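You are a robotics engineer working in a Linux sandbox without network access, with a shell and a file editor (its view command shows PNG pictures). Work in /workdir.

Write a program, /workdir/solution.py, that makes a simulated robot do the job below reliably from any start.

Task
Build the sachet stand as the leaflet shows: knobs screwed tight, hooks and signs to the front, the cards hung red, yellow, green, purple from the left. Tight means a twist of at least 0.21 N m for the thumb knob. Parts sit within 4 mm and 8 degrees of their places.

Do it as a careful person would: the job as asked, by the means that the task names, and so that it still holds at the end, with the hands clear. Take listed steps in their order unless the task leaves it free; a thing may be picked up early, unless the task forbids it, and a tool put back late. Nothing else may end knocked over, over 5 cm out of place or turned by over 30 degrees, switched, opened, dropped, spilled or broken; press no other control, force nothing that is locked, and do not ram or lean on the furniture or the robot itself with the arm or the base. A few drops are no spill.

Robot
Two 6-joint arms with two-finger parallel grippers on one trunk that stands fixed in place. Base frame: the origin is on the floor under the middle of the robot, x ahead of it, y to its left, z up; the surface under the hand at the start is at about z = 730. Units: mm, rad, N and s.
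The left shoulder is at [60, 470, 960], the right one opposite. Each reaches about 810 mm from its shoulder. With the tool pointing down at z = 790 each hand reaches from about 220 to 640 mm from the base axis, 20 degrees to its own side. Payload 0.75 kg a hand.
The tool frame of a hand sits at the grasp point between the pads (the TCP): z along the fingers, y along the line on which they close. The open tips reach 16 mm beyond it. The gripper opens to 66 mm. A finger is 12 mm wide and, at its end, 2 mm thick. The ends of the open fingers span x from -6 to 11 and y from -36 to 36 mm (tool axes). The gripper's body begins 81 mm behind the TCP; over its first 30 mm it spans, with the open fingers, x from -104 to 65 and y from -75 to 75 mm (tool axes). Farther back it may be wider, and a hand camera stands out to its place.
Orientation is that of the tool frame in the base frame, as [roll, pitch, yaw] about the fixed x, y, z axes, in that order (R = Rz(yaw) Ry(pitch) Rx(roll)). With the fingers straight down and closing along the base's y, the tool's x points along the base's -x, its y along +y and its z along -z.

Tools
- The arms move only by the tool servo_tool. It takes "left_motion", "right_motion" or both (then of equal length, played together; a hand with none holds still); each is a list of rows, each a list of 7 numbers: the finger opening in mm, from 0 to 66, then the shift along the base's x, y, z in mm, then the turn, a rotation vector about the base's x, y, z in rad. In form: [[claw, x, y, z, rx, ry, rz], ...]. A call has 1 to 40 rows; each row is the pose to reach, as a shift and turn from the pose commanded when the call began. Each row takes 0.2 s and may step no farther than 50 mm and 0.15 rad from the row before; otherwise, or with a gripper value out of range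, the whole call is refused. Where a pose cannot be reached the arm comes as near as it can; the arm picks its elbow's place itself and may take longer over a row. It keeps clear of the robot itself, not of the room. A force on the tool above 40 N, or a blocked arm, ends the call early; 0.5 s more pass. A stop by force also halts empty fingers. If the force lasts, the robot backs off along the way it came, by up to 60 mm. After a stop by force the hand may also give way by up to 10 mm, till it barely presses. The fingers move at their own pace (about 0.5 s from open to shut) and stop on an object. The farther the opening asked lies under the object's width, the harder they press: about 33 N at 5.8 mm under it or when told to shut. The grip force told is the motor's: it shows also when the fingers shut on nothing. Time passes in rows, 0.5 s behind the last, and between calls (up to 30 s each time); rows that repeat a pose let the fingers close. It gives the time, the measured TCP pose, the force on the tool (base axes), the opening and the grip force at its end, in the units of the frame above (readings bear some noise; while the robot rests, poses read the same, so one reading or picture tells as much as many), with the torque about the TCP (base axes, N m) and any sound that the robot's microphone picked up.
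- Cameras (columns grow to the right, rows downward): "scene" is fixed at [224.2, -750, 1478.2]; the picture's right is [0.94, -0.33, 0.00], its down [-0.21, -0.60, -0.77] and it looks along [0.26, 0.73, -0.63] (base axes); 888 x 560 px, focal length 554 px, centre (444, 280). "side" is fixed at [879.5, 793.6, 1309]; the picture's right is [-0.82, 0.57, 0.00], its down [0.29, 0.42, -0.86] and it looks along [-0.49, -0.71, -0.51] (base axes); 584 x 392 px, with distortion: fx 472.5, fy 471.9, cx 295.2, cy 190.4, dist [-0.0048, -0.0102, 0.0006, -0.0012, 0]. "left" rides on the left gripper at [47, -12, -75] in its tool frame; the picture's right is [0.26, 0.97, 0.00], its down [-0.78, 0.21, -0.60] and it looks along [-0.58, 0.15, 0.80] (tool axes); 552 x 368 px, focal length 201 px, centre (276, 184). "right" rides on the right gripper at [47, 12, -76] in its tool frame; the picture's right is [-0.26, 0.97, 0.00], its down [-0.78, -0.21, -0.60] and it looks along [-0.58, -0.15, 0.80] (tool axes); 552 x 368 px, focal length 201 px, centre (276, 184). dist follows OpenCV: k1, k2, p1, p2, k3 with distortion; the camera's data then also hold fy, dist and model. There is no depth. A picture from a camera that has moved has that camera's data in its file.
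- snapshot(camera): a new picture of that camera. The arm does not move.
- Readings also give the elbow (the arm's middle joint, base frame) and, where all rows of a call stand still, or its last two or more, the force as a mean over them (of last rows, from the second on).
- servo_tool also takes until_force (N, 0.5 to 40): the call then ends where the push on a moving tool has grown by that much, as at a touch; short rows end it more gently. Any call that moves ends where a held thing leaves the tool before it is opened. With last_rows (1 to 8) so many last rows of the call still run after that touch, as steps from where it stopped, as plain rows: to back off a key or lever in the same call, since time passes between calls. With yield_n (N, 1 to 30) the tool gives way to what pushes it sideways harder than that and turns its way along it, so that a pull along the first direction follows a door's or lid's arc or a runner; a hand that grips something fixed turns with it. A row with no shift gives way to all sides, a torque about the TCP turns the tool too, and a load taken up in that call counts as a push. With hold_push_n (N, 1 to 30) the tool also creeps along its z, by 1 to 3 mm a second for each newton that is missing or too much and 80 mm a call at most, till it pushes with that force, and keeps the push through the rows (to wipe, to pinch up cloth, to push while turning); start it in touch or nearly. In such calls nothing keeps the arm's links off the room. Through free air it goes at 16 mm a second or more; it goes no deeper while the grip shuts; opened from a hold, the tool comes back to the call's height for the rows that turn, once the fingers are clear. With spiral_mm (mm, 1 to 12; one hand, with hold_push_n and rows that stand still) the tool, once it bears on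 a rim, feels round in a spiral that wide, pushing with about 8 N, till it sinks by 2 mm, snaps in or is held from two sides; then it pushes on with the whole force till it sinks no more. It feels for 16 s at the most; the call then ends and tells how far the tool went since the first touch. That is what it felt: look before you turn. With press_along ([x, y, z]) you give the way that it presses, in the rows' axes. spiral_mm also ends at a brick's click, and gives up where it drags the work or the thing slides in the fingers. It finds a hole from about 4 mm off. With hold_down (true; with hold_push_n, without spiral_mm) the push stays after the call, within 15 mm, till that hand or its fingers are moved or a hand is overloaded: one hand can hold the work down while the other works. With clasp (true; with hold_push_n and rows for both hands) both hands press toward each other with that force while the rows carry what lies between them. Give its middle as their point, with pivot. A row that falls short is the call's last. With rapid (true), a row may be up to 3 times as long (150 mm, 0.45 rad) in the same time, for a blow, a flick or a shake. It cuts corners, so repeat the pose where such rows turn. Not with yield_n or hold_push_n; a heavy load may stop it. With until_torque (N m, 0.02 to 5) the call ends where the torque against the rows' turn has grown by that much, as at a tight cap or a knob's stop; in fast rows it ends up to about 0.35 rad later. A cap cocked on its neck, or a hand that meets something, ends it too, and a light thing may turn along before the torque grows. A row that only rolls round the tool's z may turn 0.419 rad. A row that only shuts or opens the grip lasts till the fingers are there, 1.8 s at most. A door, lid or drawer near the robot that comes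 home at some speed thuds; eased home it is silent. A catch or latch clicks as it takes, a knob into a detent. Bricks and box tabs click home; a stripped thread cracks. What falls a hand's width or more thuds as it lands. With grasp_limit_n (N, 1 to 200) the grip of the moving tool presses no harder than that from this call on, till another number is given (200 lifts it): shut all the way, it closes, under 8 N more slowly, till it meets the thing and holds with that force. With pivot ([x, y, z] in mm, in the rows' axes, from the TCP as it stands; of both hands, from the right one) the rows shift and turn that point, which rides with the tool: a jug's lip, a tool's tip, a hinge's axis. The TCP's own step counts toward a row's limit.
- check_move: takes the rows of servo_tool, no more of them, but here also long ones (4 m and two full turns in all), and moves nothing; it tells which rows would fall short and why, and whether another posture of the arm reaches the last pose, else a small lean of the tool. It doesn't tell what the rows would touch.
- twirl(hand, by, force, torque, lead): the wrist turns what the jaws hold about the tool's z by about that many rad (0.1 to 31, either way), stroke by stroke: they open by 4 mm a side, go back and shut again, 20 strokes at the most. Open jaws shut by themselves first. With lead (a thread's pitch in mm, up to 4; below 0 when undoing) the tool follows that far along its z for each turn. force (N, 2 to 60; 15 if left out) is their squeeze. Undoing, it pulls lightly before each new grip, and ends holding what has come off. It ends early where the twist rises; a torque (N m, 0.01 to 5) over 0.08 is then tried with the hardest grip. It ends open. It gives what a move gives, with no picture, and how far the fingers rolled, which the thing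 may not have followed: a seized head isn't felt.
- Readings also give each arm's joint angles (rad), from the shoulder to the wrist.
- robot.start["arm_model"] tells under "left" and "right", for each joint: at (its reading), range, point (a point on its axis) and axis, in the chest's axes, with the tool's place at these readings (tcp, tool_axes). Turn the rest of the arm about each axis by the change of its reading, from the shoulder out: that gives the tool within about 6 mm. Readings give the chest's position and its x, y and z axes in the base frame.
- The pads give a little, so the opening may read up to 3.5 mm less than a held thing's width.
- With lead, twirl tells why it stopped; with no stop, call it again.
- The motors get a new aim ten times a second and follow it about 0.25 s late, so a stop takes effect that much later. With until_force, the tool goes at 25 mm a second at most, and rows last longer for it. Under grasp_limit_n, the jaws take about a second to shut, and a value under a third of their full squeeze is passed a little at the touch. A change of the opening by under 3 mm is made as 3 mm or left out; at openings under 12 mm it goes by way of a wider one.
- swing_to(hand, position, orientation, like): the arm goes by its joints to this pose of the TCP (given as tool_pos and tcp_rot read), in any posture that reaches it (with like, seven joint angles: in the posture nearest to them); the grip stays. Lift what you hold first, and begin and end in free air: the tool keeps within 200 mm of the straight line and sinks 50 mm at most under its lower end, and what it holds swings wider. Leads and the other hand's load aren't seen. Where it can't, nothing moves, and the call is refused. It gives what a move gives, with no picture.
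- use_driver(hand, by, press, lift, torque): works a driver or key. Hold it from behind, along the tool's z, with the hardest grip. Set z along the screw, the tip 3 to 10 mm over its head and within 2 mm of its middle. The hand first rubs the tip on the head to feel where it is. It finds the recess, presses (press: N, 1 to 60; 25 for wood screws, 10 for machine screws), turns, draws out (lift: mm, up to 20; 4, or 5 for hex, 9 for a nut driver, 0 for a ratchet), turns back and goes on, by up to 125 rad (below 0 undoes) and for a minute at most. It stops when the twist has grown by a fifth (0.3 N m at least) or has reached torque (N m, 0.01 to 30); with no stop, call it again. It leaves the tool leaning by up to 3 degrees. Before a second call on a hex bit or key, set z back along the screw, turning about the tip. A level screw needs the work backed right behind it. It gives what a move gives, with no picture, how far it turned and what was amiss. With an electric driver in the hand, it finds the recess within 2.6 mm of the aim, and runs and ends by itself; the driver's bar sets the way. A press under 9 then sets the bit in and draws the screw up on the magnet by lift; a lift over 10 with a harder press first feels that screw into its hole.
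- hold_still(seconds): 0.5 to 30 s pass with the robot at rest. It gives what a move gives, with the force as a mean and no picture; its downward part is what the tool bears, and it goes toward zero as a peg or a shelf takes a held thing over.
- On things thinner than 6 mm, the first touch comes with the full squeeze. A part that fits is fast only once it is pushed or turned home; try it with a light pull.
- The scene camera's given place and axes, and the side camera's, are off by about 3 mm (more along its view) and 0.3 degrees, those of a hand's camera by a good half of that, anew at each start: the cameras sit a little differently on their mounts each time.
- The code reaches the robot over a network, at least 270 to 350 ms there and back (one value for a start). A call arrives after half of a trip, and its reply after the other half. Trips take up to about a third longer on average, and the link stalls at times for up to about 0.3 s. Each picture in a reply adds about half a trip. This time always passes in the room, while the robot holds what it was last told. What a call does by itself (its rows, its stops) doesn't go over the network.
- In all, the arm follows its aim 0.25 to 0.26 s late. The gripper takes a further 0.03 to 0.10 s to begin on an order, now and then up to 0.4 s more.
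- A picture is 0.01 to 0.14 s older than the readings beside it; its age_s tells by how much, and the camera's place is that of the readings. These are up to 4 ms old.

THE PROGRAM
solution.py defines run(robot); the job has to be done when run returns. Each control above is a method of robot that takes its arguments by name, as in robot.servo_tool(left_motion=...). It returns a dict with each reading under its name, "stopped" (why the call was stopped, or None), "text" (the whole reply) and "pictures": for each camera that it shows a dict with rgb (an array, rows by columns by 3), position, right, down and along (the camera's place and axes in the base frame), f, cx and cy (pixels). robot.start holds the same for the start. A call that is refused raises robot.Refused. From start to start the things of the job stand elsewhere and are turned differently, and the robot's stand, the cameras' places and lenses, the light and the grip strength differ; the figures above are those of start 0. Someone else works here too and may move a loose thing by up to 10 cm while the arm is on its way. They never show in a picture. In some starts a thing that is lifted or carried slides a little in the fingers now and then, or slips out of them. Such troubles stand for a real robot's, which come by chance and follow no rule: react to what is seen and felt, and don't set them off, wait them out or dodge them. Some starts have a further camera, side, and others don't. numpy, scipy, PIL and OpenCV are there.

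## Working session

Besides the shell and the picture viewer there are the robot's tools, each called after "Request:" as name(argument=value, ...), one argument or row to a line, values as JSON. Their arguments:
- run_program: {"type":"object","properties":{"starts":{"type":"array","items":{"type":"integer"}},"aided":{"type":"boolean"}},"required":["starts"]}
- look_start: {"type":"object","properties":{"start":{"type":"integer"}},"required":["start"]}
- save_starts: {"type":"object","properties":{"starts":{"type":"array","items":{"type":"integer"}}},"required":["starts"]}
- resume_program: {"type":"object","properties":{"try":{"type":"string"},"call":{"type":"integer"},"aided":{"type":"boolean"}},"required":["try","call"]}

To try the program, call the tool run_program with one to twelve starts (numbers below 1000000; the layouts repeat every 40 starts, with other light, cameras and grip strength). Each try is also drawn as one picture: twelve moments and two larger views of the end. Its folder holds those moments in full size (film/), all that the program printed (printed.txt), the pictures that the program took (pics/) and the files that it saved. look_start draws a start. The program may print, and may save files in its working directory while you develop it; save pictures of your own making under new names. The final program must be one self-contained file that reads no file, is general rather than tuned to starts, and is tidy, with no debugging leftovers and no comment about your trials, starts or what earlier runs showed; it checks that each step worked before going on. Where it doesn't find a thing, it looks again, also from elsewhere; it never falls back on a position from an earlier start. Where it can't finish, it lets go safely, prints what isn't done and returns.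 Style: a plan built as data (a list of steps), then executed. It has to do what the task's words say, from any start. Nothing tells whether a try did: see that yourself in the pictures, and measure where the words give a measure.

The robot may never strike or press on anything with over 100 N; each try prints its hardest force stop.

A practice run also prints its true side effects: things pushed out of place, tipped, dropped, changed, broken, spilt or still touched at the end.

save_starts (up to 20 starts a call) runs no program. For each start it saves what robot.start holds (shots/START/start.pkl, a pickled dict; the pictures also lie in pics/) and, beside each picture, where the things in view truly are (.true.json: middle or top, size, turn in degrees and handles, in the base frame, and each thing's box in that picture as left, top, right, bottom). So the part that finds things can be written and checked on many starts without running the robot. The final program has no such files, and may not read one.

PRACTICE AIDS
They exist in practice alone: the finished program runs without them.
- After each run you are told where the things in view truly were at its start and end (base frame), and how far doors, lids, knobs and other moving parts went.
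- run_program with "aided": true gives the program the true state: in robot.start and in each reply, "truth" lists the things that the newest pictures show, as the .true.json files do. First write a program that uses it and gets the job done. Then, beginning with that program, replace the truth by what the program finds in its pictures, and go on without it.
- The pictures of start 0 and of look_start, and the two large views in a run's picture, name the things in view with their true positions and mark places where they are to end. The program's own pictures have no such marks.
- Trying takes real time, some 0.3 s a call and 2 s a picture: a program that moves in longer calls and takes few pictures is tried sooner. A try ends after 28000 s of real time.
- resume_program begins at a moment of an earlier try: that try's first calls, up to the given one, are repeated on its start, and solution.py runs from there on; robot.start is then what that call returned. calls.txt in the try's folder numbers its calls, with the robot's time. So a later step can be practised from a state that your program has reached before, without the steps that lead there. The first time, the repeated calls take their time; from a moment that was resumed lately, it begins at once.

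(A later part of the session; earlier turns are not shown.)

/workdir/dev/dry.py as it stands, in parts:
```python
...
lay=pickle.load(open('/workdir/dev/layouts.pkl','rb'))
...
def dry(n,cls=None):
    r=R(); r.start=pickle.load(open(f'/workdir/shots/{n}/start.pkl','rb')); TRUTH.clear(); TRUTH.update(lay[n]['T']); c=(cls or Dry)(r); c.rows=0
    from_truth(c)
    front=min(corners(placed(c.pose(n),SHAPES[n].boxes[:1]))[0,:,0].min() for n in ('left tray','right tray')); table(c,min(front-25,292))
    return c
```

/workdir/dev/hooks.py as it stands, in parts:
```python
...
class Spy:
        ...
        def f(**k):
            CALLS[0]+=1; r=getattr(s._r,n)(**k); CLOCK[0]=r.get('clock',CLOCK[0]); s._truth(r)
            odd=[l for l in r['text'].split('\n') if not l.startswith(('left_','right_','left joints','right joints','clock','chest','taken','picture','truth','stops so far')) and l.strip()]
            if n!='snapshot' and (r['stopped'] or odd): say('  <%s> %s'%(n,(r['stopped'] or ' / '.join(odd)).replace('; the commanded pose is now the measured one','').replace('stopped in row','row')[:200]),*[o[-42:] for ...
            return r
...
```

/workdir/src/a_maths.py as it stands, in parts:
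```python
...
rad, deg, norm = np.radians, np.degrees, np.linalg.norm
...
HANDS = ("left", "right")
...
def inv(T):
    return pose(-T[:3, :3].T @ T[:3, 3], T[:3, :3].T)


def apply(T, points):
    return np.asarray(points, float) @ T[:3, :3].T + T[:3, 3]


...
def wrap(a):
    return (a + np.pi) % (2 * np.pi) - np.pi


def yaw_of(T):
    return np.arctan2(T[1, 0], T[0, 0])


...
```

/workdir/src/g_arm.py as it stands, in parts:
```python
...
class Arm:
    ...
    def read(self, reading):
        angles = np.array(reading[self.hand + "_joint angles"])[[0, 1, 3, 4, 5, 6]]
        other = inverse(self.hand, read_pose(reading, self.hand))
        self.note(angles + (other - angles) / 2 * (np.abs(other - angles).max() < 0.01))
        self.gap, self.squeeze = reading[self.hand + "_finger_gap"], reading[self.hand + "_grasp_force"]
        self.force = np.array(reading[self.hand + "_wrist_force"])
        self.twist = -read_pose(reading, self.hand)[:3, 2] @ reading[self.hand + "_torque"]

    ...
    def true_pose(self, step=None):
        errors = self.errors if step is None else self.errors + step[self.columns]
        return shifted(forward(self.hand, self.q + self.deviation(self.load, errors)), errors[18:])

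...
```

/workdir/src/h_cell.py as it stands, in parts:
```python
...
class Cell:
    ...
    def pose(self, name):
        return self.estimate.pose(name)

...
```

```bash
cd /workdir && cat src/m_ways.py src/n_bar.py src/o_knobs.py src/p_cards.py src/z_job.py; cat dev/hooks.py dev/x2.py dev/dry.py dev/core.py dev/x10.py build.py L
```

```text
# ---------------------------------------------------------------- how each part is held and where it may go

def grips_about(points, closings, leans, toll=0.08):
    """Grips with their costs. The fingers lean about the line on which they close; above zero the camera is on top."""
    return [(toll * abs(lean) + 3 * (lean < 0) + extra, grip_at(np.array(point, float), closing, turn(rad(lean) * closing) @ -Z))
            for *point, extra in points for closing in closings for lean in leans]


@dataclass
class Kind:
    grips: list
    width: float
    opening: float
    snug: float


KINDS = {
    "plate": Kind(grips_about([(0, 0, 42, 0)], (Y, -Y), (0, 15, 30, 45, -20)), 4, 24, 14),
    "header": Kind(grips_about([(0, 0, 52, 0)], (Y, -Y), (0, 15, 30, 45, -20)), 4, 24, 14),
    "post": Kind(grips_about([(0, 0, 100, 0), (0, 0, 125, 2)], (X, Y, -X, -Y), (55, 70, 82), 0), 20, 38, 42),
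    "bar": Kind(grips_about([(0, 0, 12, 0)], (Y, -Y), (0, 15, 30, 45, 55, -20)), 34, 52, 0),
    "knob": Kind(grips_about([(0, 0, 13.5, 0)], np.c_[ring(0, 0, 1, 8), np.zeros(8)], (0, 18, 32, 45, 58, -22, -38)), 27.7, 46, 0),
    "hook": Kind(grips_about([(0, 0, 14, 0)], (X, -X), (0, 15, 30, 42, -20)), 14, 28, 12),
    "card": Kind(grips_about([(-13, 0, 145, 0), (13, 0, 145, 0)], (Y, -Y), (0, 20, 40)), 1.5, 20, 30)}


def kind_of(name):
    return next(word for word in name.split() if word in KINDS)


def socket_seats(side):
    return [Seat("foot", flat(*SOCKETS[side], 8, k * np.pi / 2), 42, (10, 10, 0), (2, 2), (1.5, 1.5), (4, 4), (2, 2)) for k in range(4)]


def hole_seat(on, x, y, z):
    return Seat(on, pose((x, y, z)), 12, (3.5, 3.5, -12), (2, 2), (0.3, 0.3), (0.5, 0.5), (2, 2), dip=4)


PLATE_SEAT = Seat("foot", pose((0, HOLDER_Y, 8)), 10.5, (35, 0, 0), (3, 0), (2.5, 0), (6, 0), (0, 6))


class Ways(Seating):
    def fitness(self, name, T, ignore=()):
        """The strain of each hand and grip on a part that has this pose."""
        kind, out = KINDS[kind_of(name)], {}
        for hand in HANDS:
            if norm(T[:3, 3] - shoulder(hand)) > 900:
                continue
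            obstacles = self.obstacles(hand, [name, OTHER[hand], *ignore])
            for number, (_, grip) in enumerate(kind.grips):
                cost, tool = 0.0, T @ grip
                for share, P in ((1, tool), (0.3, backed(tool, 50)), (0.3, shifted(tool, (kind.snug + 20) * Z))):
                    cost += share * self.strain(hand, P, kind.opening, obstacles) if cost < np.inf else 0
                if cost < np.inf:
                    out[hand, number] = cost
        return out

    def way_for(self, name, goals, relays=(), shunned=()):
        """The cheapest row of (hand, grip, seat) that takes a part to one of its goals, by way of relays where need be."""
        grips, seats = KINDS[kind_of(name)].grips, [None, *goals, *relays]
        fits = {0: {k: cost + 10 * shunned.count(k) for k, cost in self.fitness(name, self.pose(name)).items()}}
        best, frontier = (np.inf, None), {0: (0.0, [])}
        for legs in range(3):
            reached = {}
            for j, seat in enumerate(seats[1:], 1):
                for i, (cost, way) in frontier.items():
                    if cost + 10 * (j > len(goals)) >= best[0] or i == j:
                        continue
                    if j not in fits:
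                        fits[j] = self.fitness(name, seat.frame(self.estimate))
                    for (hand, number), strain in fits[j].items():
                        total = cost + fits[i].get((hand, number), np.inf) + strain + grips[number][0] + seat.toll
                        leg = [*way, (hand, number, seat)]
                        if j <= len(goals) and total < best[0] and seat.accepts(grips[number][1]):
                            best = total, leg
                        elif j > len(goals) and total + 10 < reached.get(j, (np.inf,))[0]:
                            reached[j] = total + 10, leg
            frontier = reached
        if best[1] is None:
            raise Trouble(f"no hand can take the {name} to its place")
        return best


# ---------------------------------------------------------------- the cross bar

STUD_LENGTH = STUD_TOP - POST_LENGTH


class Studs(Seat):
    """The bar's seat on the two studs as they stand; the hole that is its leading corner lies right over its stud."""

    def frame(self, estimate):
        foot = estimate.pose("foot")
        tops = sorted((apply(estimate.relative(f"post {i}", "foot"), (0, 0, STUD_TOP)) for i in (1, 2)), key=lambda p: p[0])
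        R = Rz(np.arctan2(*(tops[1] - tops[0])[1::-1]))
        return foot @ pose(np.r_[tops[int(self.corner[0] > 0)][:2], self.place[2, 3]] - R @ self.corner, R)


def stud_seat(x, tilt=2.5):
    return Studs("foot", pose((0, SOCKETS[0][1], 8 + POST_LENGTH)), STUD_LENGTH, (x, 0, 0), (tilt, 0), rub=(6, 6), dip=4)


class BarWork(Ways):
    def lay_bar(self, hand, seat):
        """Threads the bar on one stud, then on the other, and lowers it. It pivots in the fingers, which the camera sees."""
        self.travel(hand, self.tool_for(hand, seat.frame(self.estimate) @ seat.approach(18)))
        ends = [x for x, _ in SOCKETS[::-1]]
        for attempt in range(12):
            threaded = [x for x in ends if self.sunk(hand, stud_seat(x)) > 4.5]
            if len(threaded) == 2:
                self.press_in(hand, stud_seat(ends[0], 0))
                self.watch(hand, ["foot"], ())
                if min(self.sunk(hand, stud_seat(x)) for x in ends) > STUD_LENGTH - 5:
                    return self.rest(hand)
                continue
            seat = stud_seat(-threaded[0], -3.5) if threaded else stud_seat(ends[0])
            free = [f"post {i}" for i in (1, 2) if all(self.estimate.relative(f"post {i}", "foot")[0, 3] * x < 0 for x in threaded)]
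            if attempt:
                self.slide(hand, self.tool_for(hand, seat.frame(self.estimate) @ seat.approach(8)), 4)
            self.hover(hand, seat, 4, ["foot", "plate", *free])
            self.feel_in(hand, seat)
            self.watch(hand, ["foot"], ("scene",))
        raise Trouble("the bar does not go onto the studs")


# ---------------------------------------------------------------- the knobs

PITCH, LEAD_IN, THREAD, TIGHT, TWIST_RATE = 1.25, 5.0, 6.9, 0.42, 0.75


def knob_seats(post):
    return [Seat(post, flat(0, 0, STUD_TOP - LEAD_IN, k * np.pi / 4), LEAD_IN, rub=(3.5, 3.5), press=3, dip=3, force=5) for k in range(8)]


class KnobWork(BarWork):
    def knob_gap(self, name):
        return self.estimate.relative(name, "bar")[2, 3] - BAR_THICKNESS

    def straddle(self, name):
        """Puts the fingers of the better placed hand round a knob, on its axis and with the wrist wound back."""
        frame = self.estimate.frames[name]
        frame.base = frame.base @ pose(R=Rotation.align_vectors([self.pose(name)[2, :3]], [Z])[0].as_matrix())
        height = 20.0 - self.knob_gap(name)
        options = []
        for hand in HANDS:
            obstacles = self.obstacles(hand, [name, OTHER[hand]])
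            for grip in (pose((0, 0, height), Rz(k * np.pi / 4) @ DOWN) for k in range(8)):
                q = self.arms[hand].solve(self.pose(name) @ grip)
                options.append((self.strain(hand, self.pose(name) @ grip, 42, obstacles) + 40 * abs(SIDE[hand] * q[5] + 2.42), hand, grip))
        cost, hand, grip = min(options, key=lambda option: option[0])
        if cost == np.inf:
            raise Trouble(f"no hand can turn the {name}")
        self.park(OTHER[hand])
        self.reach_for(hand, name, grip, 42)
        return hand

    def screw(self, name):
        """Spins a knob down in long strokes of the wrist, then tightens it in short steps to a measured twist."""
        hand = self.straddle(name)
        arm = self.arms[hand]
        start, wound = arm.q[5], lambda: SIDE[hand] * (arm.q[5] - start)
        room = (HIGHEST[5] - 0.12 - SIDE[hand] * start) // (np.pi / 4) * np.pi / 4
        for stroke in range(16):
            if not 24 < self.fingers(hand, 0) < 31:
                raise Trouble(f"the fingers did not close on the {name}")
            free = min((self.knob_gap(name) - 0.55) / PITCH * 2 * np.pi, THREAD / PITCH * 2 * np.pi - stroke * room)
            if free > 0.5:
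                self.roll(hand, min(free, room), until_torque=0.2)
            for _ in range(30):
                if arm.twist >= TIGHT or wound() > room - 0.07:
                    break
                self.roll(hand, min(np.clip((TIGHT + 0.05 - abs(arm.twist)) / TWIST_RATE, 0.04, 0.39), room - wound()))
            twist = arm.twist
            if twist > 0.15:
                self.roll(hand, -twist / STIFFNESS[5] * 1000)
            self.fingers(hand, 42)
            if twist >= TIGHT:
                self.slide(hand, backed(arm.true_pose(), 45))
                return hand
            self.roll(hand, -np.round(wound() / (np.pi / 4)) * np.pi / 4)
            self.estimate.loosen(name, spread(0.1, 0.1, 1.2, 10))
            self.look(hand, [name, "bar"])
        raise Trouble(f"the {name} does not get tight")


# ---------------------------------------------------------------- the cards

HANG_Y, HANGING, THREADING = -36.0, 137.7, 130.5


def card_seat(hook):
    return Seat(hook, pose((0, HANG_Y, WIRE[1, 2] - HANGING)), 0)


class CardWork(KnobWork):
    def hang(self, hand, seat):
        """Runs the card's hole along the wire from its tip, then lowers the card until it nearly hangs."""
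        def tool(y, rise=0.0):
            hook = self.pose(seat.on)
            hole = apply(hook, (0, y, np.interp(y, WIRE[::-1, 1], WIRE[::-1, 2])))
            return self.tool_for(hand, flat(*hole[:2], hole[2] - THREADING + rise, yaw_of(self.pose("bar"))))

        marks, point = self.near(seat.on, 200), self.held_point(hand, (0, 0, THREADING))
        self.travel(hand, tool(WIRE[2, 1] - 28))
        self.watch(hand, marks)
        self.slide(hand, tool(WIRE[2, 1] - 9), 6)
        self.watch(hand, marks, ())
        self.settle(hand, tool(WIRE[2, 1] - 9), tolerance(1.8, 4, 3, axis=self.pose("bar")[:3, 1]), point, 3)
        ways = [self.arms[hand].solve(tool(y)) for y in np.linspace(WIRE[2, 1] - 4, HANG_Y, 9)]
        self.follow(hand, ways)
        self.watch(hand, marks)
        self.settle(hand, tool(HANG_Y, THREADING - HANGING + 1.5), tolerance(1.5, 2.5, 3), point, 2)


HEADER_SEAT = Seat("bar", pose((0, SLOT_Y, 4)), 10, (75, 0, 0), (1.5, 0), (2.5, 0), (6, 0), (0, 8))


class Job(CardWork):
    def bring(self, name, goals, relays=()):
        kind, shunned = KINDS[kind_of(name)], []
        for attempt in range(4):
            _, way = self.way_for(name, goals, relays, shunned)
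            hand, number, seat = way[0]
            self.park(OTHER[hand])
            self.take(hand, name, kind.grips[number][1], kind.opening, kind.width)
            self.lift(hand, kind.snug, 25)
            {"bar": self.lay_bar, "card": self.hang}.get(kind_of(name), self.insert)(hand, seat)
            self.let_go(hand, seat.on, kind.opening, 45)
            self.look(hand, self.near(name, 200))
            if len(way) == 1:
                return seat
# ======== dev hooks
import pickle,time,os,json,sys
np.set_printoptions(precision=2,suppress=True,linewidth=200)
CALLS=[0]; T0=time.time(); LOG=[]; CLOCK=[0]; TRUTH={}; SAVE=[True]
class Spy:
    def __init__(s,r): s._r=r; s.start=r.start; s.Refused=r.Refused; s._truth(r.start)
    def _truth(s,r):
        t2={}
        for t in r.get('truth') or []: t2.setdefault(t['name'],[]).append(t)
        TRUTH.update(t2)
    def __getattr__(s,n):
        def f(**k):
            CALLS[0]+=1; r=getattr(s._r,n)(**k); CLOCK[0]=r.get('clock',CLOCK[0]); s._truth(r)
            odd=[l for l in r['text'].split('\n') if not l.startswith(('left_','right_','left joints','right joints','clock','chest','taken','picture','truth','stops so far')) and l.strip()]
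            if n!='snapshot' and (r['stopped'] or odd): say('  <%s> %s'%(n,(r['stopped'] or ' / '.join(odd)).replace('; the commanded pose is now the measured one','').replace('stopped in row','row')[:200]),*[o[-42:] for o in odd if 'first touch' in o])
            return r
        return f
def say(*a): print('[%d %.0f]'%(CALLS[0],CLOCK[0]),*a,flush=True,**({'file':open('log.txt','a')} if SAVE[0] else {}))
def short(n): return n.replace(' card','').replace('left tray','LT').replace('right tray','RT').replace('hook ','h').replace('post ','p').replace('knob ','k')
def overlay(E,pic,names,step=None,k=2,gain=1.3):
    im=np.clip(255*(pic.rgb[:,:,::-1]/255.)**(1/gain),0,255).astype('uint8'); im=cv2.resize(im,None,fx=k,fy=k,interpolation=cv2.INTER_CUBIC)
    eye=inv(E.pose(pic.name,step))
    for n in names:
        s=E.sighting(pic,n,step)
        for (u,v),o in zip(pic.project(apply(eye@E.pose(n,step),s.points)),s.outline):
            cv2.circle(im,(int(round(((u+.5)*k-.5)*16)),int(round(((v+.5)*k-.5)*16))),int(8*min(k,1.6)),(0,255,0) if o else (0,255,255),-1,cv2.LINE_AA,4)
    return im
def dump(cell,name,**extra):
    robot,cell.robot=cell.robot,None
    shapes={n:f.shape for n,f in cell.estimate.frames.items()}
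    for f in cell.estimate.frames.values(): f.shape=bool(f.shape)
    frames=cell.estimate.frames; cell.estimate.frames={n:dict(f.__dict__) for n,f in frames.items()}
    d=dict(cell={k:v for k,v in cell.__dict__.items() if k not in('arms','estimate')},P=cell.estimate.P,frames=cell.estimate.frames,arms={h:{k:v for k,v in a.__dict__.items() if k!='estimate'} for h,a in cell.arms.items()},calls=CALLS[0],**extra)
    pickle.dump(d,open(name,'wb'))
    cell.estimate.frames=frames; cell.robot=robot
    for n,f in frames.items(): f.shape=shapes[n]
def load(name,robot=None,cls=None):
    d=pickle.load(open(name,'rb')); cls=cls or globals().get('Job',Cell); c=cls.__new__(cls); c.__dict__.update(d['cell']); c.robot=robot; E=c.estimate=Estimate(); E.P=d['P']
    E.frames={n:Frame(**{**f,'shape':SHAPES[n] if f['shape'] else None}) for n,f in d['frames'].items()}; c.arms={}
    for h,v in d['arms'].items():
        a=c.arms[h]=Arm.__new__(Arm); a.__dict__.update(v); a.estimate=E; E.arms[a.tool]=a
    CALLS[0]=d['calls']; c.extra=d; return c
_look,_picture=Cell.look,Cell.picture
def picture_(s,camera,data):
    p=_picture(s,camera,data); p.data={k:v for k,v in data.items()}; p.call=CALLS[0]; return p
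def look_(s,camera,names,picture=None,**k):
    picture=picture or s.snap(camera); t=time.process_time(); tag='%04d_%s'%(picture.call,camera)
    if SAVE[0]:
        os.makedirs('o',exist_ok=True)
        while os.path.exists(f'o/{tag}.jpg'): tag+='x'
        dump(s,f'o/{tag}.pkl',data={k:v for k,v in picture.data.items() if k!='rgb'},names=list(names),camera=camera,call=picture.call)
    fit=_look(s,camera,names,picture,**k)
    say('  look',camera,'z%.1f'%fit.surprise,' '.join('%s:%d/%d'%(short(n),100*fit.support[n],fit.counts[n]) for n in fit.counts if fit.counts[n]>4),'(%.1fs)'%(time.process_time()-t))
    if SAVE[0]: cv2.imwrite(f'o/{tag}.jpg',overlay(s.estimate,picture,names),[1,88])
    return fit
Cell.look,Cell.picture=look_,picture_
def show(T): return '(%.1f %.1f %.1f | %.1f %.1f %.1f)'%(*T[:3,3],*Rotation.from_matrix(T[:3,:3]).as_euler('xyz',degrees=True))
def from_truth(cell):
    E=cell.estimate; T=TRUTH; put=lambda n,p,b,s: E.put(n,p,b,s,SHAPES[n])
    fl=lambda t,z=TABLE: flat(*t['centre'][:2],z,rad(t['yaw']))
    put('foot',None,fl(T['sachet stand foot'][0]),spread(1,.05,.1,.6))
    P=T['square post']; L=flat(*np.mean([p['centre'][:2] for p in P],0),TABLE,rad(P[0]['yaw']))
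    put('left tray',None,L,spread(1,.05,.1,.6)); put('right tray',None,fl(T['spice header'][0]),spread(1,.05,.1,.6))
    for i,x in ((1,-35),(2,35)): put(f'post {i}','left tray',pose((x,0,8)),spread(.4,.5,.1,1))
    for i in range(4): put(f'hook {i+1}','left tray',pose((-30+48*i,-155,22),Rx(rad(3))),spread(.4,1.5,.4,2))
    for i,t in enumerate(T['thumb knob']): put(f'knob {i+1}','left tray',inv(L)@fl(t,TABLE+8),spread(1,.1,.1,2))
    t=T['cross bar'][0]; put('bar','left tray',inv(L)@fl(t,t['centre'][2]-7),spread(1,.5,.5,.6))
    put('plate','right tray',pose((0,-90,8)),spread(.4,1,.1,.5)); put('header','right tray',pose((0,0,8)),spread(.4,1,.1,.3))
    for c,x in (('green',-96),('red',-32),('purple',32),('yellow',96)): put(c+' card','right tray',pose((x,125,8)),spread(.5,1,.1,1))
def st(c,h,t):
    a=c.arms[h]; say(t,show(a.true_pose()),'gap %.1f sq %.0f'%(a.gap,a.squeeze),'F',a.force,'c-q',deg(inverse(h,a.command)-a.q-a.lead(a.q)))
def begin(robot):
    robot=Spy(robot); c=Job(robot); from_truth(c)
    for cam,d in robot.start['pictures'].items():
        c.look(cam,[n for n in c.things() if cam in HANDS or 'hook' not in n],c.picture(cam,d))
    return c
def best_grip(c,h,name,grips,gap):
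    a=c.arms[h]; out=[]
    for G in grips:
        q=a.solve(c.pose(name)@G)
        if joint_room(q)>0.1: out.append((min(joint_room(q),.4)+c.clearance(h,[q],c.obstacles(h,[name]),gap)[0]/50-.05*abs(q[5]),G))
    return max(out,key=lambda x:x[0])[1]
def table(c,edge):
    c.edge=edge; back=max(corners(placed(c.pose(n),SHAPES[n].boxes[:1]))[0,:,0].max() for n in ('left tray','right tray'))
    c.fixed=boxes_from([((edge,1200),(-1500,1500),(TABLE-60,TABLE)),((back+40,1200),(-450,350),(TABLE,1020))])
def trace(name,after):
    f=getattr(Job,name)
    def g(s,*a,**k):
        r=f(s,*a,**k); after(s,r,*a,**k); return r
    setattr(Job,name,g)
from itertools import groupby
trace('plan_drag',lambda c,p,*a: say('foot',show(c.pose('foot')),p and [(k,len(list(v))-1) for k,v in groupby(x[0] for x in p)]))
trace('pull',lambda c,r,hand,socket,grip,states: (say('wanted',states[-1][:2],deg(states[-1][2])), st(c,hand,'pulled')))
def resume(robot,run,tag='end'):
    import glob
    d=glob.glob('/workdir/runs/%03d_*'%run)[0]
    f=(glob.glob(f'{d}/{tag}.pkl')+sorted(glob.glob(f'{d}/o/{tag}_*.pkl')))[0]
    c=load(f,Spy(robot))
    for a in c.arms.values():
        if a.friction.shape[1]==2:
            a.friction, a.friction_doubt = USUAL_FRICTION.copy(), np.array([np.diag(d ** 2) for d in FRICTION_DOUBT]); a.doubt_sag(0 if a.in_step else 1)
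    return c
def finish(c,name='end'):
    c.call('hold_still',seconds=.5); dump(c,name+'.pkl'); say('saved',name)
def rel(c,name,to,seat,t=''):
    D=inv(seat)@c.estimate.relative(name,to); C=c.estimate.doubt(name,to); s=np.sqrt(np.diag(C))
    say(t,name,'off',D[:3,3].round(1),deg(rotvec(D[:3,:3])).round(1),'sd',s[:3].round(1),deg(s[3:]).round(1))
def choose(c,h,name,grips,poses,gap,ign=()):
    obs=c.obstacles(h,[name,OTHER[h],*ign]); sc=[k+sum(c.strain(h,P@G,gap,obs) for P in poses) for k,G in grips]
    say('grip scores',np.round(sc,1)); return grips[int(np.argmin(sc))][1]
def leaned(point,closing,leans,w=.1):
    out=[]
    for s in (1,-1):
        for l in leans: out.append((w*abs(l),grip_at(np.array(point,float),s*closing,turn(rad(l)*closing)@-Z)))
    return out
_follow=Cell.follow
JL=[False]
def follow_(s,hand,path,**k):
    a=s.arms[hand]; q0=a.q.copy(); f0=np.c_[a.lead(path[-1]),a.lead(path[-1],1)-a.lead(path[-1])]; cm=a.commands(path); r=_follow(s,hand,path,**k)
    if SAVE[0]: pickle.dump((hand,q0,path[-1],cm[0][-1],cm[1],a.q,True,a.in_step,len(path)),open('moves.pkl','ab'))
    if JL[0]:
        f=lambda v:' '.join('%5.2f'%x if abs(x)<9.9 else '%5.0f'%x for x in deg(v))
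        say('want',f(path[-1]-q0),'| miss',f(a.q-path[-1]),'| ctr',f(f0[:,0]),'| play',f(f0[:,1]))
    return r
Cell.follow=follow_
def sstate(c,h,seat):
    name=c.arms[h].held; C=c.estimate.doubt(name,seat.on,seat.corner)
    f=lambda v:' '.join('%.1f'%x for x in v)
    return '[%s | %s] sd %s Fz %.0f'%(f(c.offset(name,seat)-seat.depth*Z),f(deg(rotvec((inv(seat.frame(c.estimate))@c.pose(name))[:3,:3]))),f(np.sqrt(np.diag(C)[:3])),c.arms[h].force[2])
for nm in ('hover','feel_in','push_home'): trace(nm,lambda c,r,h,seat,*a,nm=nm,**k: say(nm,sstate(c,h,seat)))
trace('take',lambda c,r,h,name,*a,**k: st(c,h,'took '+name))
def trial(c,h,seat,off,hover=5):
    if c.sunk(h,seat)>-4: c.lift(h,c.sunk(h,seat))
    c.hover(h,seat,hover,None,off); c.feel_in(h,seat); say('TRIAL',off,'IN' if c.press_in(h,seat) else 'out')
PLATE=Seat('foot',pose((0,HOLDER_Y,8)),10.5,(35,0,0),(3,0),(2.5,0),(6,0),(0,6))
def choose2(c,h,name,grips,places,gap,lift=0):
    obs=c.obstacles(h,[OTHER[h]]); obs2=c.obstacles(h,[OTHER[h],name]); best=[]
    for k,G in grips:
        s=k+c.strain(h,c.pose(name)@G,gap,obs)
        if s<np.inf: best+=[(s+c.strain(h,P@G,gap,obs2)+.5*c.strain(h,shifted(P,lift*Z)@G,gap,obs2),i,G) for i,P in enumerate(places)]
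    best.sort(key=lambda b:b[0]); say('grips',[(round(float(b[0]),1),b[1],int(angle_between(b[2][:3,2],-Z)),int(b[2][2,3])) for b in best[:5]]); return best[0][1:]

_urge=Cell.urge
def urge_(s,hand,path,extra=0.0):
    a=s.arms[hand]; T0=a.true_pose(); W=a.pose_at(path[-1]); r=_urge(s,hand,path,extra)
    if JL[0]: say('urge want',difference(T0,W)[0].round(1),'got',difference(T0,a.true_pose())[0].round(1),deg(difference(W,a.true_pose())[1]).round(1),'F',a.force.round())
    return r
Cell.urge=urge_


trace('way_for',lambda c,r,name,*a,**k: say('way',name,round(r[0],1),[(h,n,int(angle_between(KINDS[kind_of(name)].grips[n][1][:3,2],-Z)),s.on,s.place[:2,3].round()) for h,n,s in r[1]]))
def truth_of(c,name):
    key={'post':'square post','hook':'display hook','knob':'thumb knob','bar':'cross bar','plate':'sachet price plate','header':'spice header','foot':'sachet stand foot'}.get(name.split()[0]) or {'red':'chilli','yellow':'turmeric','green':'mint','purple':'masala'}[name.split()[0]]+' sachet card'
    if key not in TRUTH: return None
    b=corners(SHAPES[name].boxes).reshape(-1,3); m=apply(c.pose(name),(b.min(0)+b.max(0))/2)
    t=min(TRUTH[key],key=lambda t:norm(np.array(t['centre'])-m)); return 'truth %s yaw %d tilt %d est %s'%(t['centre'],t['yaw'],t['tilt'],m.round(1))
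trace('bring',lambda c,seat,name,*a,**k: (rel(c,name,seat.on,seat.place,'DONE'),say(truth_of(c,name))))
trace('roll',lambda c,r,h,ang,**k: say('roll %.0f q6 %.0f twist %.2f'%(deg(ang),deg(c.arms[h].q[5]),c.arms[h].twist)))
# kinematic dry run: no physics, no pictures
exec(open('/workdir/dev/core.py').read()); exec(open('/workdir/dev/x2.py').read())
lay=pickle.load(open('/workdir/dev/layouts.pkl','rb'))
class R:
    class Refused(Exception): pass
VERB=[False]; _say=say
def say(*a):
    if VERB[0]: _say(*a)
class Dry(Job):
    def call(s,control,**k): return {'stopped':None,'text':''}
    def follow(s,hand,path,free=True,**k):
        a=s.arms[hand]; s.rows+=len(path)+6; a.q=np.array(path[-1]); a.load=gravity_load(hand,a.q); a.command=forward(hand,a.q)
    urge=lambda s,hand,path,*a: s.follow(hand,path)
    def send(s,*a,**k): return None
    def regain_step(s,hand): s.arms[hand].in_step=True
    def fingers(s,hand,opening,**k):
        a=s.arms[hand]; a.opening=opening; a.gap=opening if opening else 31; return a.gap
    def look(s,camera,names,*a,**k): return Fit(None,None,0,dict.fromkeys(names,1.0),dict.fromkeys(names,100))
def dry(n,cls=None):
    r=R(); r.start=pickle.load(open(f'/workdir/shots/{n}/start.pkl','rb')); TRUTH.clear(); TRUTH.update(lay[n]['T']); c=(cls or Dry)(r); c.rows=0
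    from_truth(c)
    front=min(corners(placed(c.pose(n),SHAPES[n].boxes[:1]))[0,:,0].min() for n in ('left tray','right tray')); table(c,min(front-25,292))
    return c
import glob as _g
exec(compile(''.join(open(f).read() for f in sorted(_g.glob('/workdir/src/[a-z]_*.py')))+'\n'+open('/workdir/dev/hooks.py').read(),'core','exec'))
SAVE[0]=False
def grid(ims,cols,out):
    h=max(i.shape[0] for i in ims); w=max(i.shape[1] for i in ims); M=np.zeros((-(-len(ims)//cols)*h,cols*w,3),np.uint8)
    for k,i in enumerate(ims): M[k//cols*h:k//cols*h+i.shape[0],k%cols*w:k%cols*w+i.shape[1]]=i
    cv2.imwrite(out,M)
def label(im,t): cv2.putText(im,t,(3,14),0,0.5,(0,255,255),1); return im
def rundir(n): return _g.glob('/workdir/runs/%03d_*'%n)[0]
def replay(n,tag):
    d=rundir(n); c=load(_g.glob(f'{d}/o/{tag}*.pkl')[0]); x=c.extra
    f=_g.glob(f"{d}/pics/{x['call']:03d}_{x['camera']}.png")[0]
    data=dict(x['data'],rgb=cv2.imread(f)[:,:,::-1].copy())
    return c,c.picture(x['camera'],data),x['names']
def run(robot):
    c=resume(robot,35,'h3'); E=c.estimate
    for i in (2,1):
        c.bring(f'hook {i}',[hole_seat('bar',HOOK_HOLES[i-1],HOOK_Y,14)],[hole_seat('bar',x,HOOK_Y,14) for x in HOOK_HOLES[:i-1]]); finish(c,f'h{i}')
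    for i,col in enumerate(COLOURS):
        c.bring(col+' card',[card_seat(f'hook {i+1}')]); finish(c,col)
    c.bring('header',[HEADER_SEAT])
    finish(c)
"""python3 build.py            -> final solution.py
   python3 build.py dev/x.py   -> solution.py with the dev hooks and that experiment appended"""
import sys,glob
src=''.join(open(f).read() for f in sorted(glob.glob('/workdir/src/[a-z]_*.py')))
if len(sys.argv)>1: src+='\n\n'+open('/workdir/dev/hooks.py').read()+''.join('\n\n'+open(f).read() for f in sys.argv[1:] if f!='-')
compile(src,'solution.py','exec'); open('/workdir/solution.py','w').write(src); print(len(src.split('\n')),'lines')
#!/bin/bash
d=$(ls -d /workdir/runs/* | tail -${2:-1} | head -1); echo $d; tail -${1:-60} $d/log.txt | cut -c1-230; tail -5 $d/printed.txt
```

```bash
cd /workdir && ./L 25 | grep -v "  look "; ls runs/036_start17 runs/036_start17/o | tail -22; nproc; free -g
```

```text
/workdir/runs/036_start17
[924 2099] push_home [1.1 0.9 -13.4 | -0.0 -0.2 -0.3] sd 1.4 1.4 1.4 Fz 18
[929 2106] DONE hook 1 off [ 0.7 -1.  -0.8] [ 1.1 -0.5  1.1] sd [0.4 0.2 1.1] [1.  1.  0.2]
[929 2106] truth [310.0, 92.0, 954.0] yaw -85 tilt 4 est [307.5  90.9 954.2]
[930 2108] saved h1
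[930 2108] way red card 8.7 [('right', 8, 40, 'hook 1', array([  0., -36.]))]
[938 2128] took red card (565.4 -303.7 885.4 | -179.3 -39.7 89.4) gap 1.7 sq 32 F [ 2.  -0.7  0.5] c-q [ 0.    0.04 -0.13 -0.06  0.18  0.07]
[955 2164] DONE red card off [ 1.5 -6.8  3.5] [-2.7 -1.1 -1. ] sd [1.6 1.9 1.5] [1.6 1.6 1.5]
[955 2164] truth [305.0, 91.0, 897.0] yaw -86 tilt 1 est [302.   91.1 901.9]
[956 2166] saved red
[956 2166] way yellow card 5.2 [('right', 8, 40, 'hook 2', array([  0., -36.]))]
[966 2189] took yellow card (565.4 -430.4 884.7 | -179.6 -40.6 90.8) gap 1.7 sq 33 F [-10.7   2.2   1.2] c-q [ 0.01 -0.02  0.09 -0.   -0.15 -0.28]
    for corner in self.route(hand, goal):
                  ~~~~~~~~~~^^^^^^^^^^^^
  File "solution.py", line 1146, in route
    raise Trouble(f"no clear way for the {hand} arm")
<run_path>.Trouble: no clear way for the right arm
0935_right.jpg
0935_right.pkl
0943_right.jpg
0943_right.pkl
0944_scene.jpg
0944_scene.pkl
0945_side.jpg
0945_side.pkl
0947_right.jpg
0947_right.pkl
0949_right.jpg
0949_right.pkl
0950_scene.jpg
0950_scene.pkl
0951_side.jpg
0951_side.pkl
0955_right.jpg
0955_right.pkl
0958_right.jpg
0958_right.pkl
0960_right.jpg
0960_right.pkl
2
               total        used        free      shared  buff/cache   available
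Mem:               3           0           3           0           0           3
Swap:              0           0           0
```

```bash
cd /workdir && cat mont.py; ls shots/5 shots/5/pics; python3 mont.py v/m.png 3 0.56 shots/{0,4,5,12,20,22,26,28,29}/pics/*scene.png
```

```text
import sys,cv2,numpy as np,os
def mont(files,out,cols=2,scale=1.0,gain=1.0):
    ims=[cv2.imread(f) for f in files]
    ims=[cv2.resize(i,None,fx=scale,fy=scale,interpolation=cv2.INTER_CUBIC if scale>1 else cv2.INTER_AREA) for i in ims]
    h=max(i.shape[0] for i in ims); w=max(i.shape[1] for i in ims)
    rows=(len(ims)+cols-1)//cols
    M=np.zeros((rows*h,cols*w,3),np.uint8)
    for k,(i,f) in enumerate(zip(ims,files)):
        i=np.clip(255*(i/255.)**(1/gain),0,255).astype('uint8'); cv2.putText(i,os.path.basename(f) if 'shots' not in f else f[6:9],(3,12),0,0.45,(0,255,255),1)
        M[k//cols*h:k//cols*h+i.shape[0],k%cols*w:k%cols*w+i.shape[1]]=i
    cv2.imwrite(out,M)
if __name__=='__main__':
    mont(sys.argv[4:],sys.argv[1],int(sys.argv[2]),float(sys.argv[3]),1.3)
shots/5:
pics
start.pkl

shots/5/pics:
000_left.json
000_left.png
000_left.true.json
000_right.json
000_right.png
000_right.true.json
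000_scene.json
000_scene.png
000_scene.true.json
000_side.json
000_side.png
000_side.true.json
```

View /workdir/v/m.png

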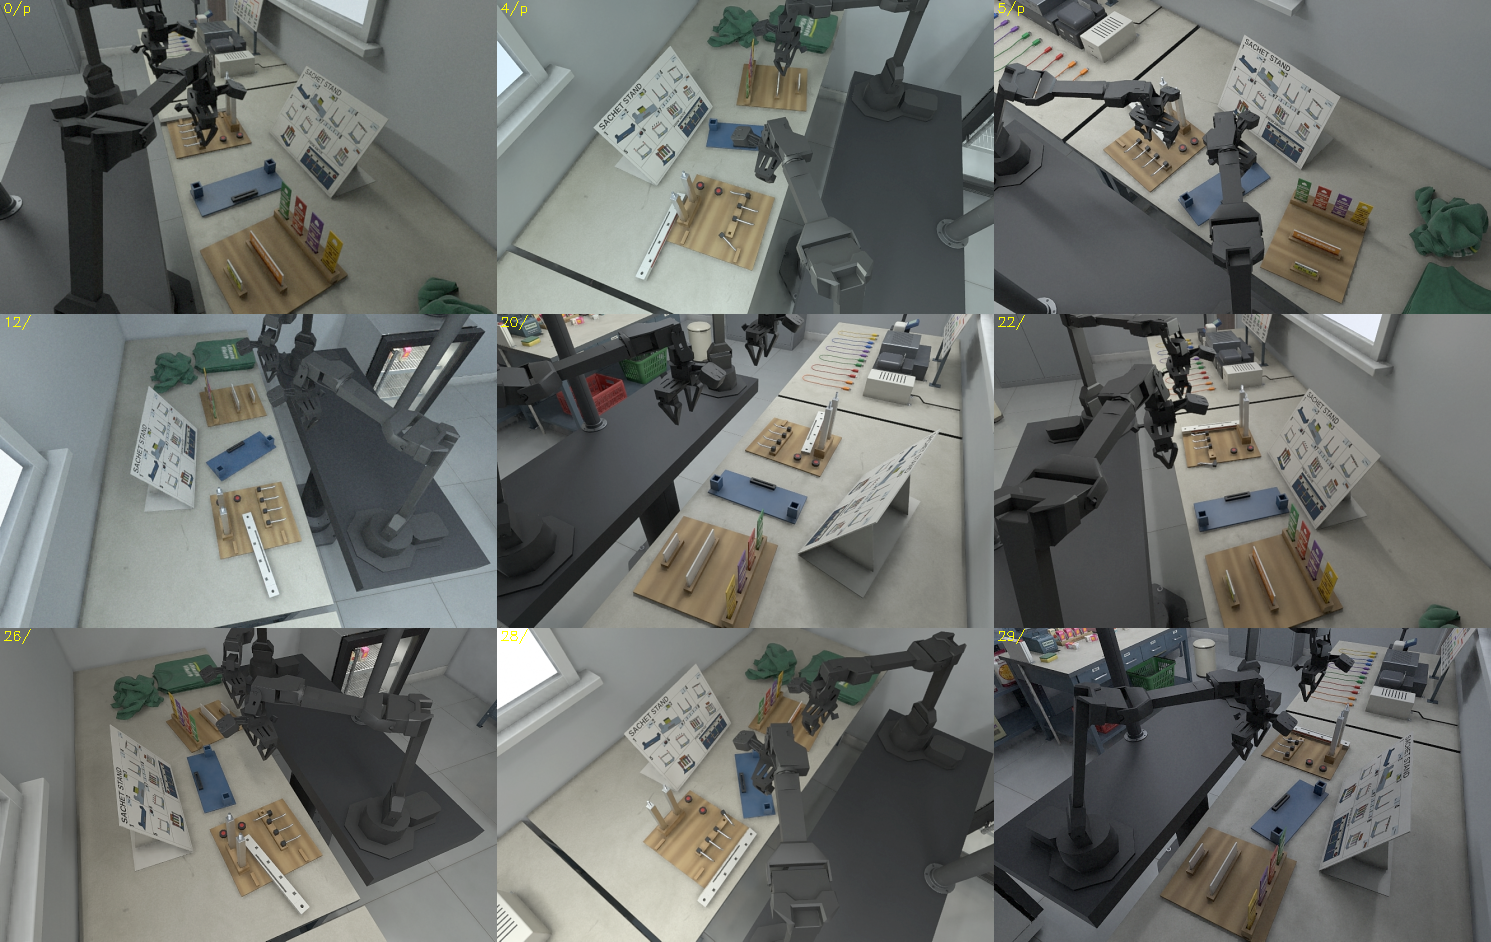

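```bash
cd /workdir && cat > /tmp/s1.py <<'E'
exec(open('/workdir/dev/dry.py').read())
print(lay[0].keys(), list(lay[0]['T'].keys()))
rows=[]
for n in range(40):
    c=dry(n); E=c.estimate
    lt=apply(c.pose('left tray'),(15,-110,0)); rt=apply(c.pose('right tray'),(0,20,0)); f=c.pose('foot')
    T=lay[n]['T']; L=inv(c.pose('left tray'))
    b=T['cross bar'][0]; bp=apply(L,b['centre']); by=deg(wrap(rad(b['yaw'])-yaw_of(c.pose('left tray'))))
    hs=[(apply(L,h['centre']).round(),round(deg(wrap(rad(h['yaw'])-yaw_of(c.pose('left tray'))))),h['tilt']) for h in T['display hook']]
    odd=[h for h in hs if abs(h[1])>8 or h[2]>8 or abs(h[0][1]+186)>6]
    ks=[apply(L,k['centre'])[:2].round() for k in T['thumb knob']]
    s='%2d LT %3.0f %3.0f %3.0f RT %3.0f %4.0f %3.0f F %3.0f %4.0f %4.0f'%(n,*lt[:2],deg(yaw_of(c.pose('left tray'))),*rt[:2],deg(yaw_of(c.pose('right tray'))),*f[:2,3],deg(yaw_of(f)))
    if norm(bp[:2]-[-88,-110])>6 or abs(abs(by)-90)>3: s+=' | bar %.0f %.0f %.0f y%.0f t%d'%(*bp,by,b['tilt'])
    for h in odd: s+=' | hook %.0f %.0f %.0f y%d t%d'%(*h[0],h[1],h[2])
    for k in ks:
        if min(norm(k-[100,5]),norm(k-[100,-65]))>6: s+=' | knob %.0f %.0f'%tuple(k)
    print(s)
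    rows.append([c.arms[h].true_pose()[:3,3] for h in HANDS])
rows=np.array(rows); print(rows.min(0),rows.max(0))
print(lay[3]['T']['cross bar'],lay[3]['T']['display hook'][:1])
E
python3 /tmp/s1.py
```

```text
dict_keys(['L', 'R', 'F', 'bar', 'T']) ['sachet stand foot', 'sachet price plate', 'cross bar', 'square post', 'display hook', 'spice header', 'chilli sachet card', 'turmeric sachet card', 'mint sachet card', 'masala sachet card', 'thumb knob']
 0 LT 422 314 -90 RT 439 -335 -79 F 444  -43    6 | bar -124 -133 15 y-90 t32
 1 LT 467 333 -87 RT 462 -300 -93 F 443   51  -21 | bar -128 -168 16 y-100 t4 | knob 105 -82
 2 LT 459 285 -99 RT 450 -372 -83 F 447  -36 -160 | bar -122 -167 16 y-103 t5
 3 LT 431 284 -83 RT 435 -374 -83 F 433  -70 -153 | hook 65 -165 19 y0 t8 | knob 97 -10
 4 LT 474 154 -89 RT 494 -502 -77 F 514 -196 -166 | bar -98 55 11 y0 t15 | hook -57 -158 13 y-25 t19 | hook 112 -143 19 y-180 t16
 5 LT 434 182 -97 RT 447 -480 -79 F 432 -127  -16 | bar -91 -64 15 y174 t0 | knob 109 -15
 6 LT 492 310 -93 RT 507 -296 -100 F 484  -24   10 | bar -103 -83 23 y-100 t0 | hook 56 -165 19 y1 t8
 7 LT 508 366 -83 RT 502 -300 -82 F 513  -16  -16 | hook 108 -160 19 y-7 t7 | knob 115 -50
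 8 LT 434 248 -96 RT 441 -436 -88 F 440 -105 -175
 9 LT 480 196 -91 RT 444 -432 -97 F 524 -112   91 | bar -109 22 20 y88 t5 | hook -51 -107 13 y179 t19 | knob 87 -48
10 LT 465 267 -87 RT 430 -416 -93 F 420  -86 -176 | knob 107 -81
11 LT 394 266 -96 RT 404 -412 -86 F 396  -42 -167 | knob 116 -12
12 LT 447 281 -87 RT 443 -365 -84 F 444  -26   28 | bar -122 -98 15 y-175 t3
13 LT 451 273 -87 RT 439 -332 -78 F 430   14    9
14 LT 462 275 -95 RT 438 -348 -102 F 432  -65    6 | bar -127 -41 14 y110 t6 | knob 110 -1
15 LT 417 199 -88 RT 430 -408 -90 F 451 -146  -21 | knob 101 17
16 LT 494 279 -100 RT 494 -401 -95 F 478  -27  -16 | bar -130 20 12 y77 t19 | hook 65 -166 19 y0 t16 | knob 96 -79
17 LT 427 316 -91 RT 460 -315 -90 F 488   -6  120
18 LT 505 255 -90 RT 483 -388 -86 F 463  -61   62 | bar -125 -143 16 y72 t4 | hook 61 -150 20 y4 t6 | knob 99 -46
19 LT 496 268 -98 RT 496 -372 -89 F 494  -71  -17 | bar -118 -143 19 y96 t13 | knob 93 -1
20 LT 453 344 -93 RT 433 -264 -84 F 435   32 -180 | bar -88 -68 15 y-173 t0
21 LT 462 275 -80 RT 456 -387 -89 F 500  -59  -72 | knob 89 -57
22 LT 501 380 -94 RT 479 -275 -89 F 482   -1  179 | hook 143 -180 12 y170 t102
23 LT 506 262 -93 RT 513 -376 -88 F 571  -55   76 | bar -120 -153 20 y77 t17 | knob 96 -46
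24 LT 408 209 -94 RT 390 -458 -83 F 343 -111 -108 | knob 118 -55
25 LT 453 309 -87 RT 457 -366 -95 F 447   -9  -62 | bar -122 -48 20 y-77 t16 | hook -36 -155 20 y3 t6 | knob 119 -50
26 LT 393 341 -85 RT 403 -335 -76 F 487    1   89 | bar -91 -82 15 y10 t0 | hook 98 -147 19 y-180 t8
27 LT 472 277 -87 RT 492 -356 -84 F 508    7  -20 | bar -121 -84 19 y80 t6 | hook 22 -218 13 y-21 t19 | knob 119 21
28 LT 507 300 -89 RT 533 -384 -83 F 473   -5  133 | bar -8 -264 14 y0 t25 | hook 126 -164 19 y-16 t8 | knob 107 13
29 LT 399 342 -95 RT 390 -329 -89 F 457  -10 -103 | hook -8 -168 25 y-83 t90 | knob 110 -3
30 LT 481 309 -81 RT 468 -299 -90 F 517  -19  169 | bar -130 -169 20 y-69 t29
31 LT 499 324 -73 RT 503 -350 -99 F 516  -41   18 | knob 106 -80
32 LT 503 163 -86 RT 514 -465 -88 F 512 -120  -23
33 LT 444 372 -84 RT 446 -274 -95 F 436   59   43 | bar -100 -112 23 y-87 t0 | knob 88 -54
34 LT 508 302 -100 RT 517 -351 -87 F 487  -64   21 | knob 110 -69
35 LT 493 253 -91 RT 491 -340 -82 F 483  -20   26 | bar -122 -151 19 y100 t5 | knob 115 26
36 LT 436 300 -90 RT 465 -365 -94 F 419  -18  -54 | knob 86 -75
37 LT 498 290 -96 RT 469 -318 -91 F 498  -18   26 | bar -83 -53 23 y-91 t0
38 LT 471 216 -94 RT 512 -473 -87 F 450 -122 -125
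39 LT 437 391 -99 RT 421 -270 -94 F 441   37 -163 | knob 115 -8
[[ 261.78   46.69  973.19]
 [ 260.   -307.39  974.19]] [[ 405.8   273.07 1101.25]
 [ 414.81  -45.05 1101.01]]
[{'name': 'cross bar', 'centre': [419.0, 386.0, 753.0], 'size': [298.0, 34.0, 14.0], 'yaw': 7.0, 'tilt': 0, 'foot_top_z': [746.0, 760.0], 'box': [259, 368, 386, 442]}] [{'name': 'display hook', 'centre': [350.0, 320.0, 754.0], 'size': [15.0, 76.0, 30.0], 'yaw': -83.0, 'tilt': 3, 'foot_top_z': [738.0, 771.0], 'box': [350, 384, 382, 403]}]
```

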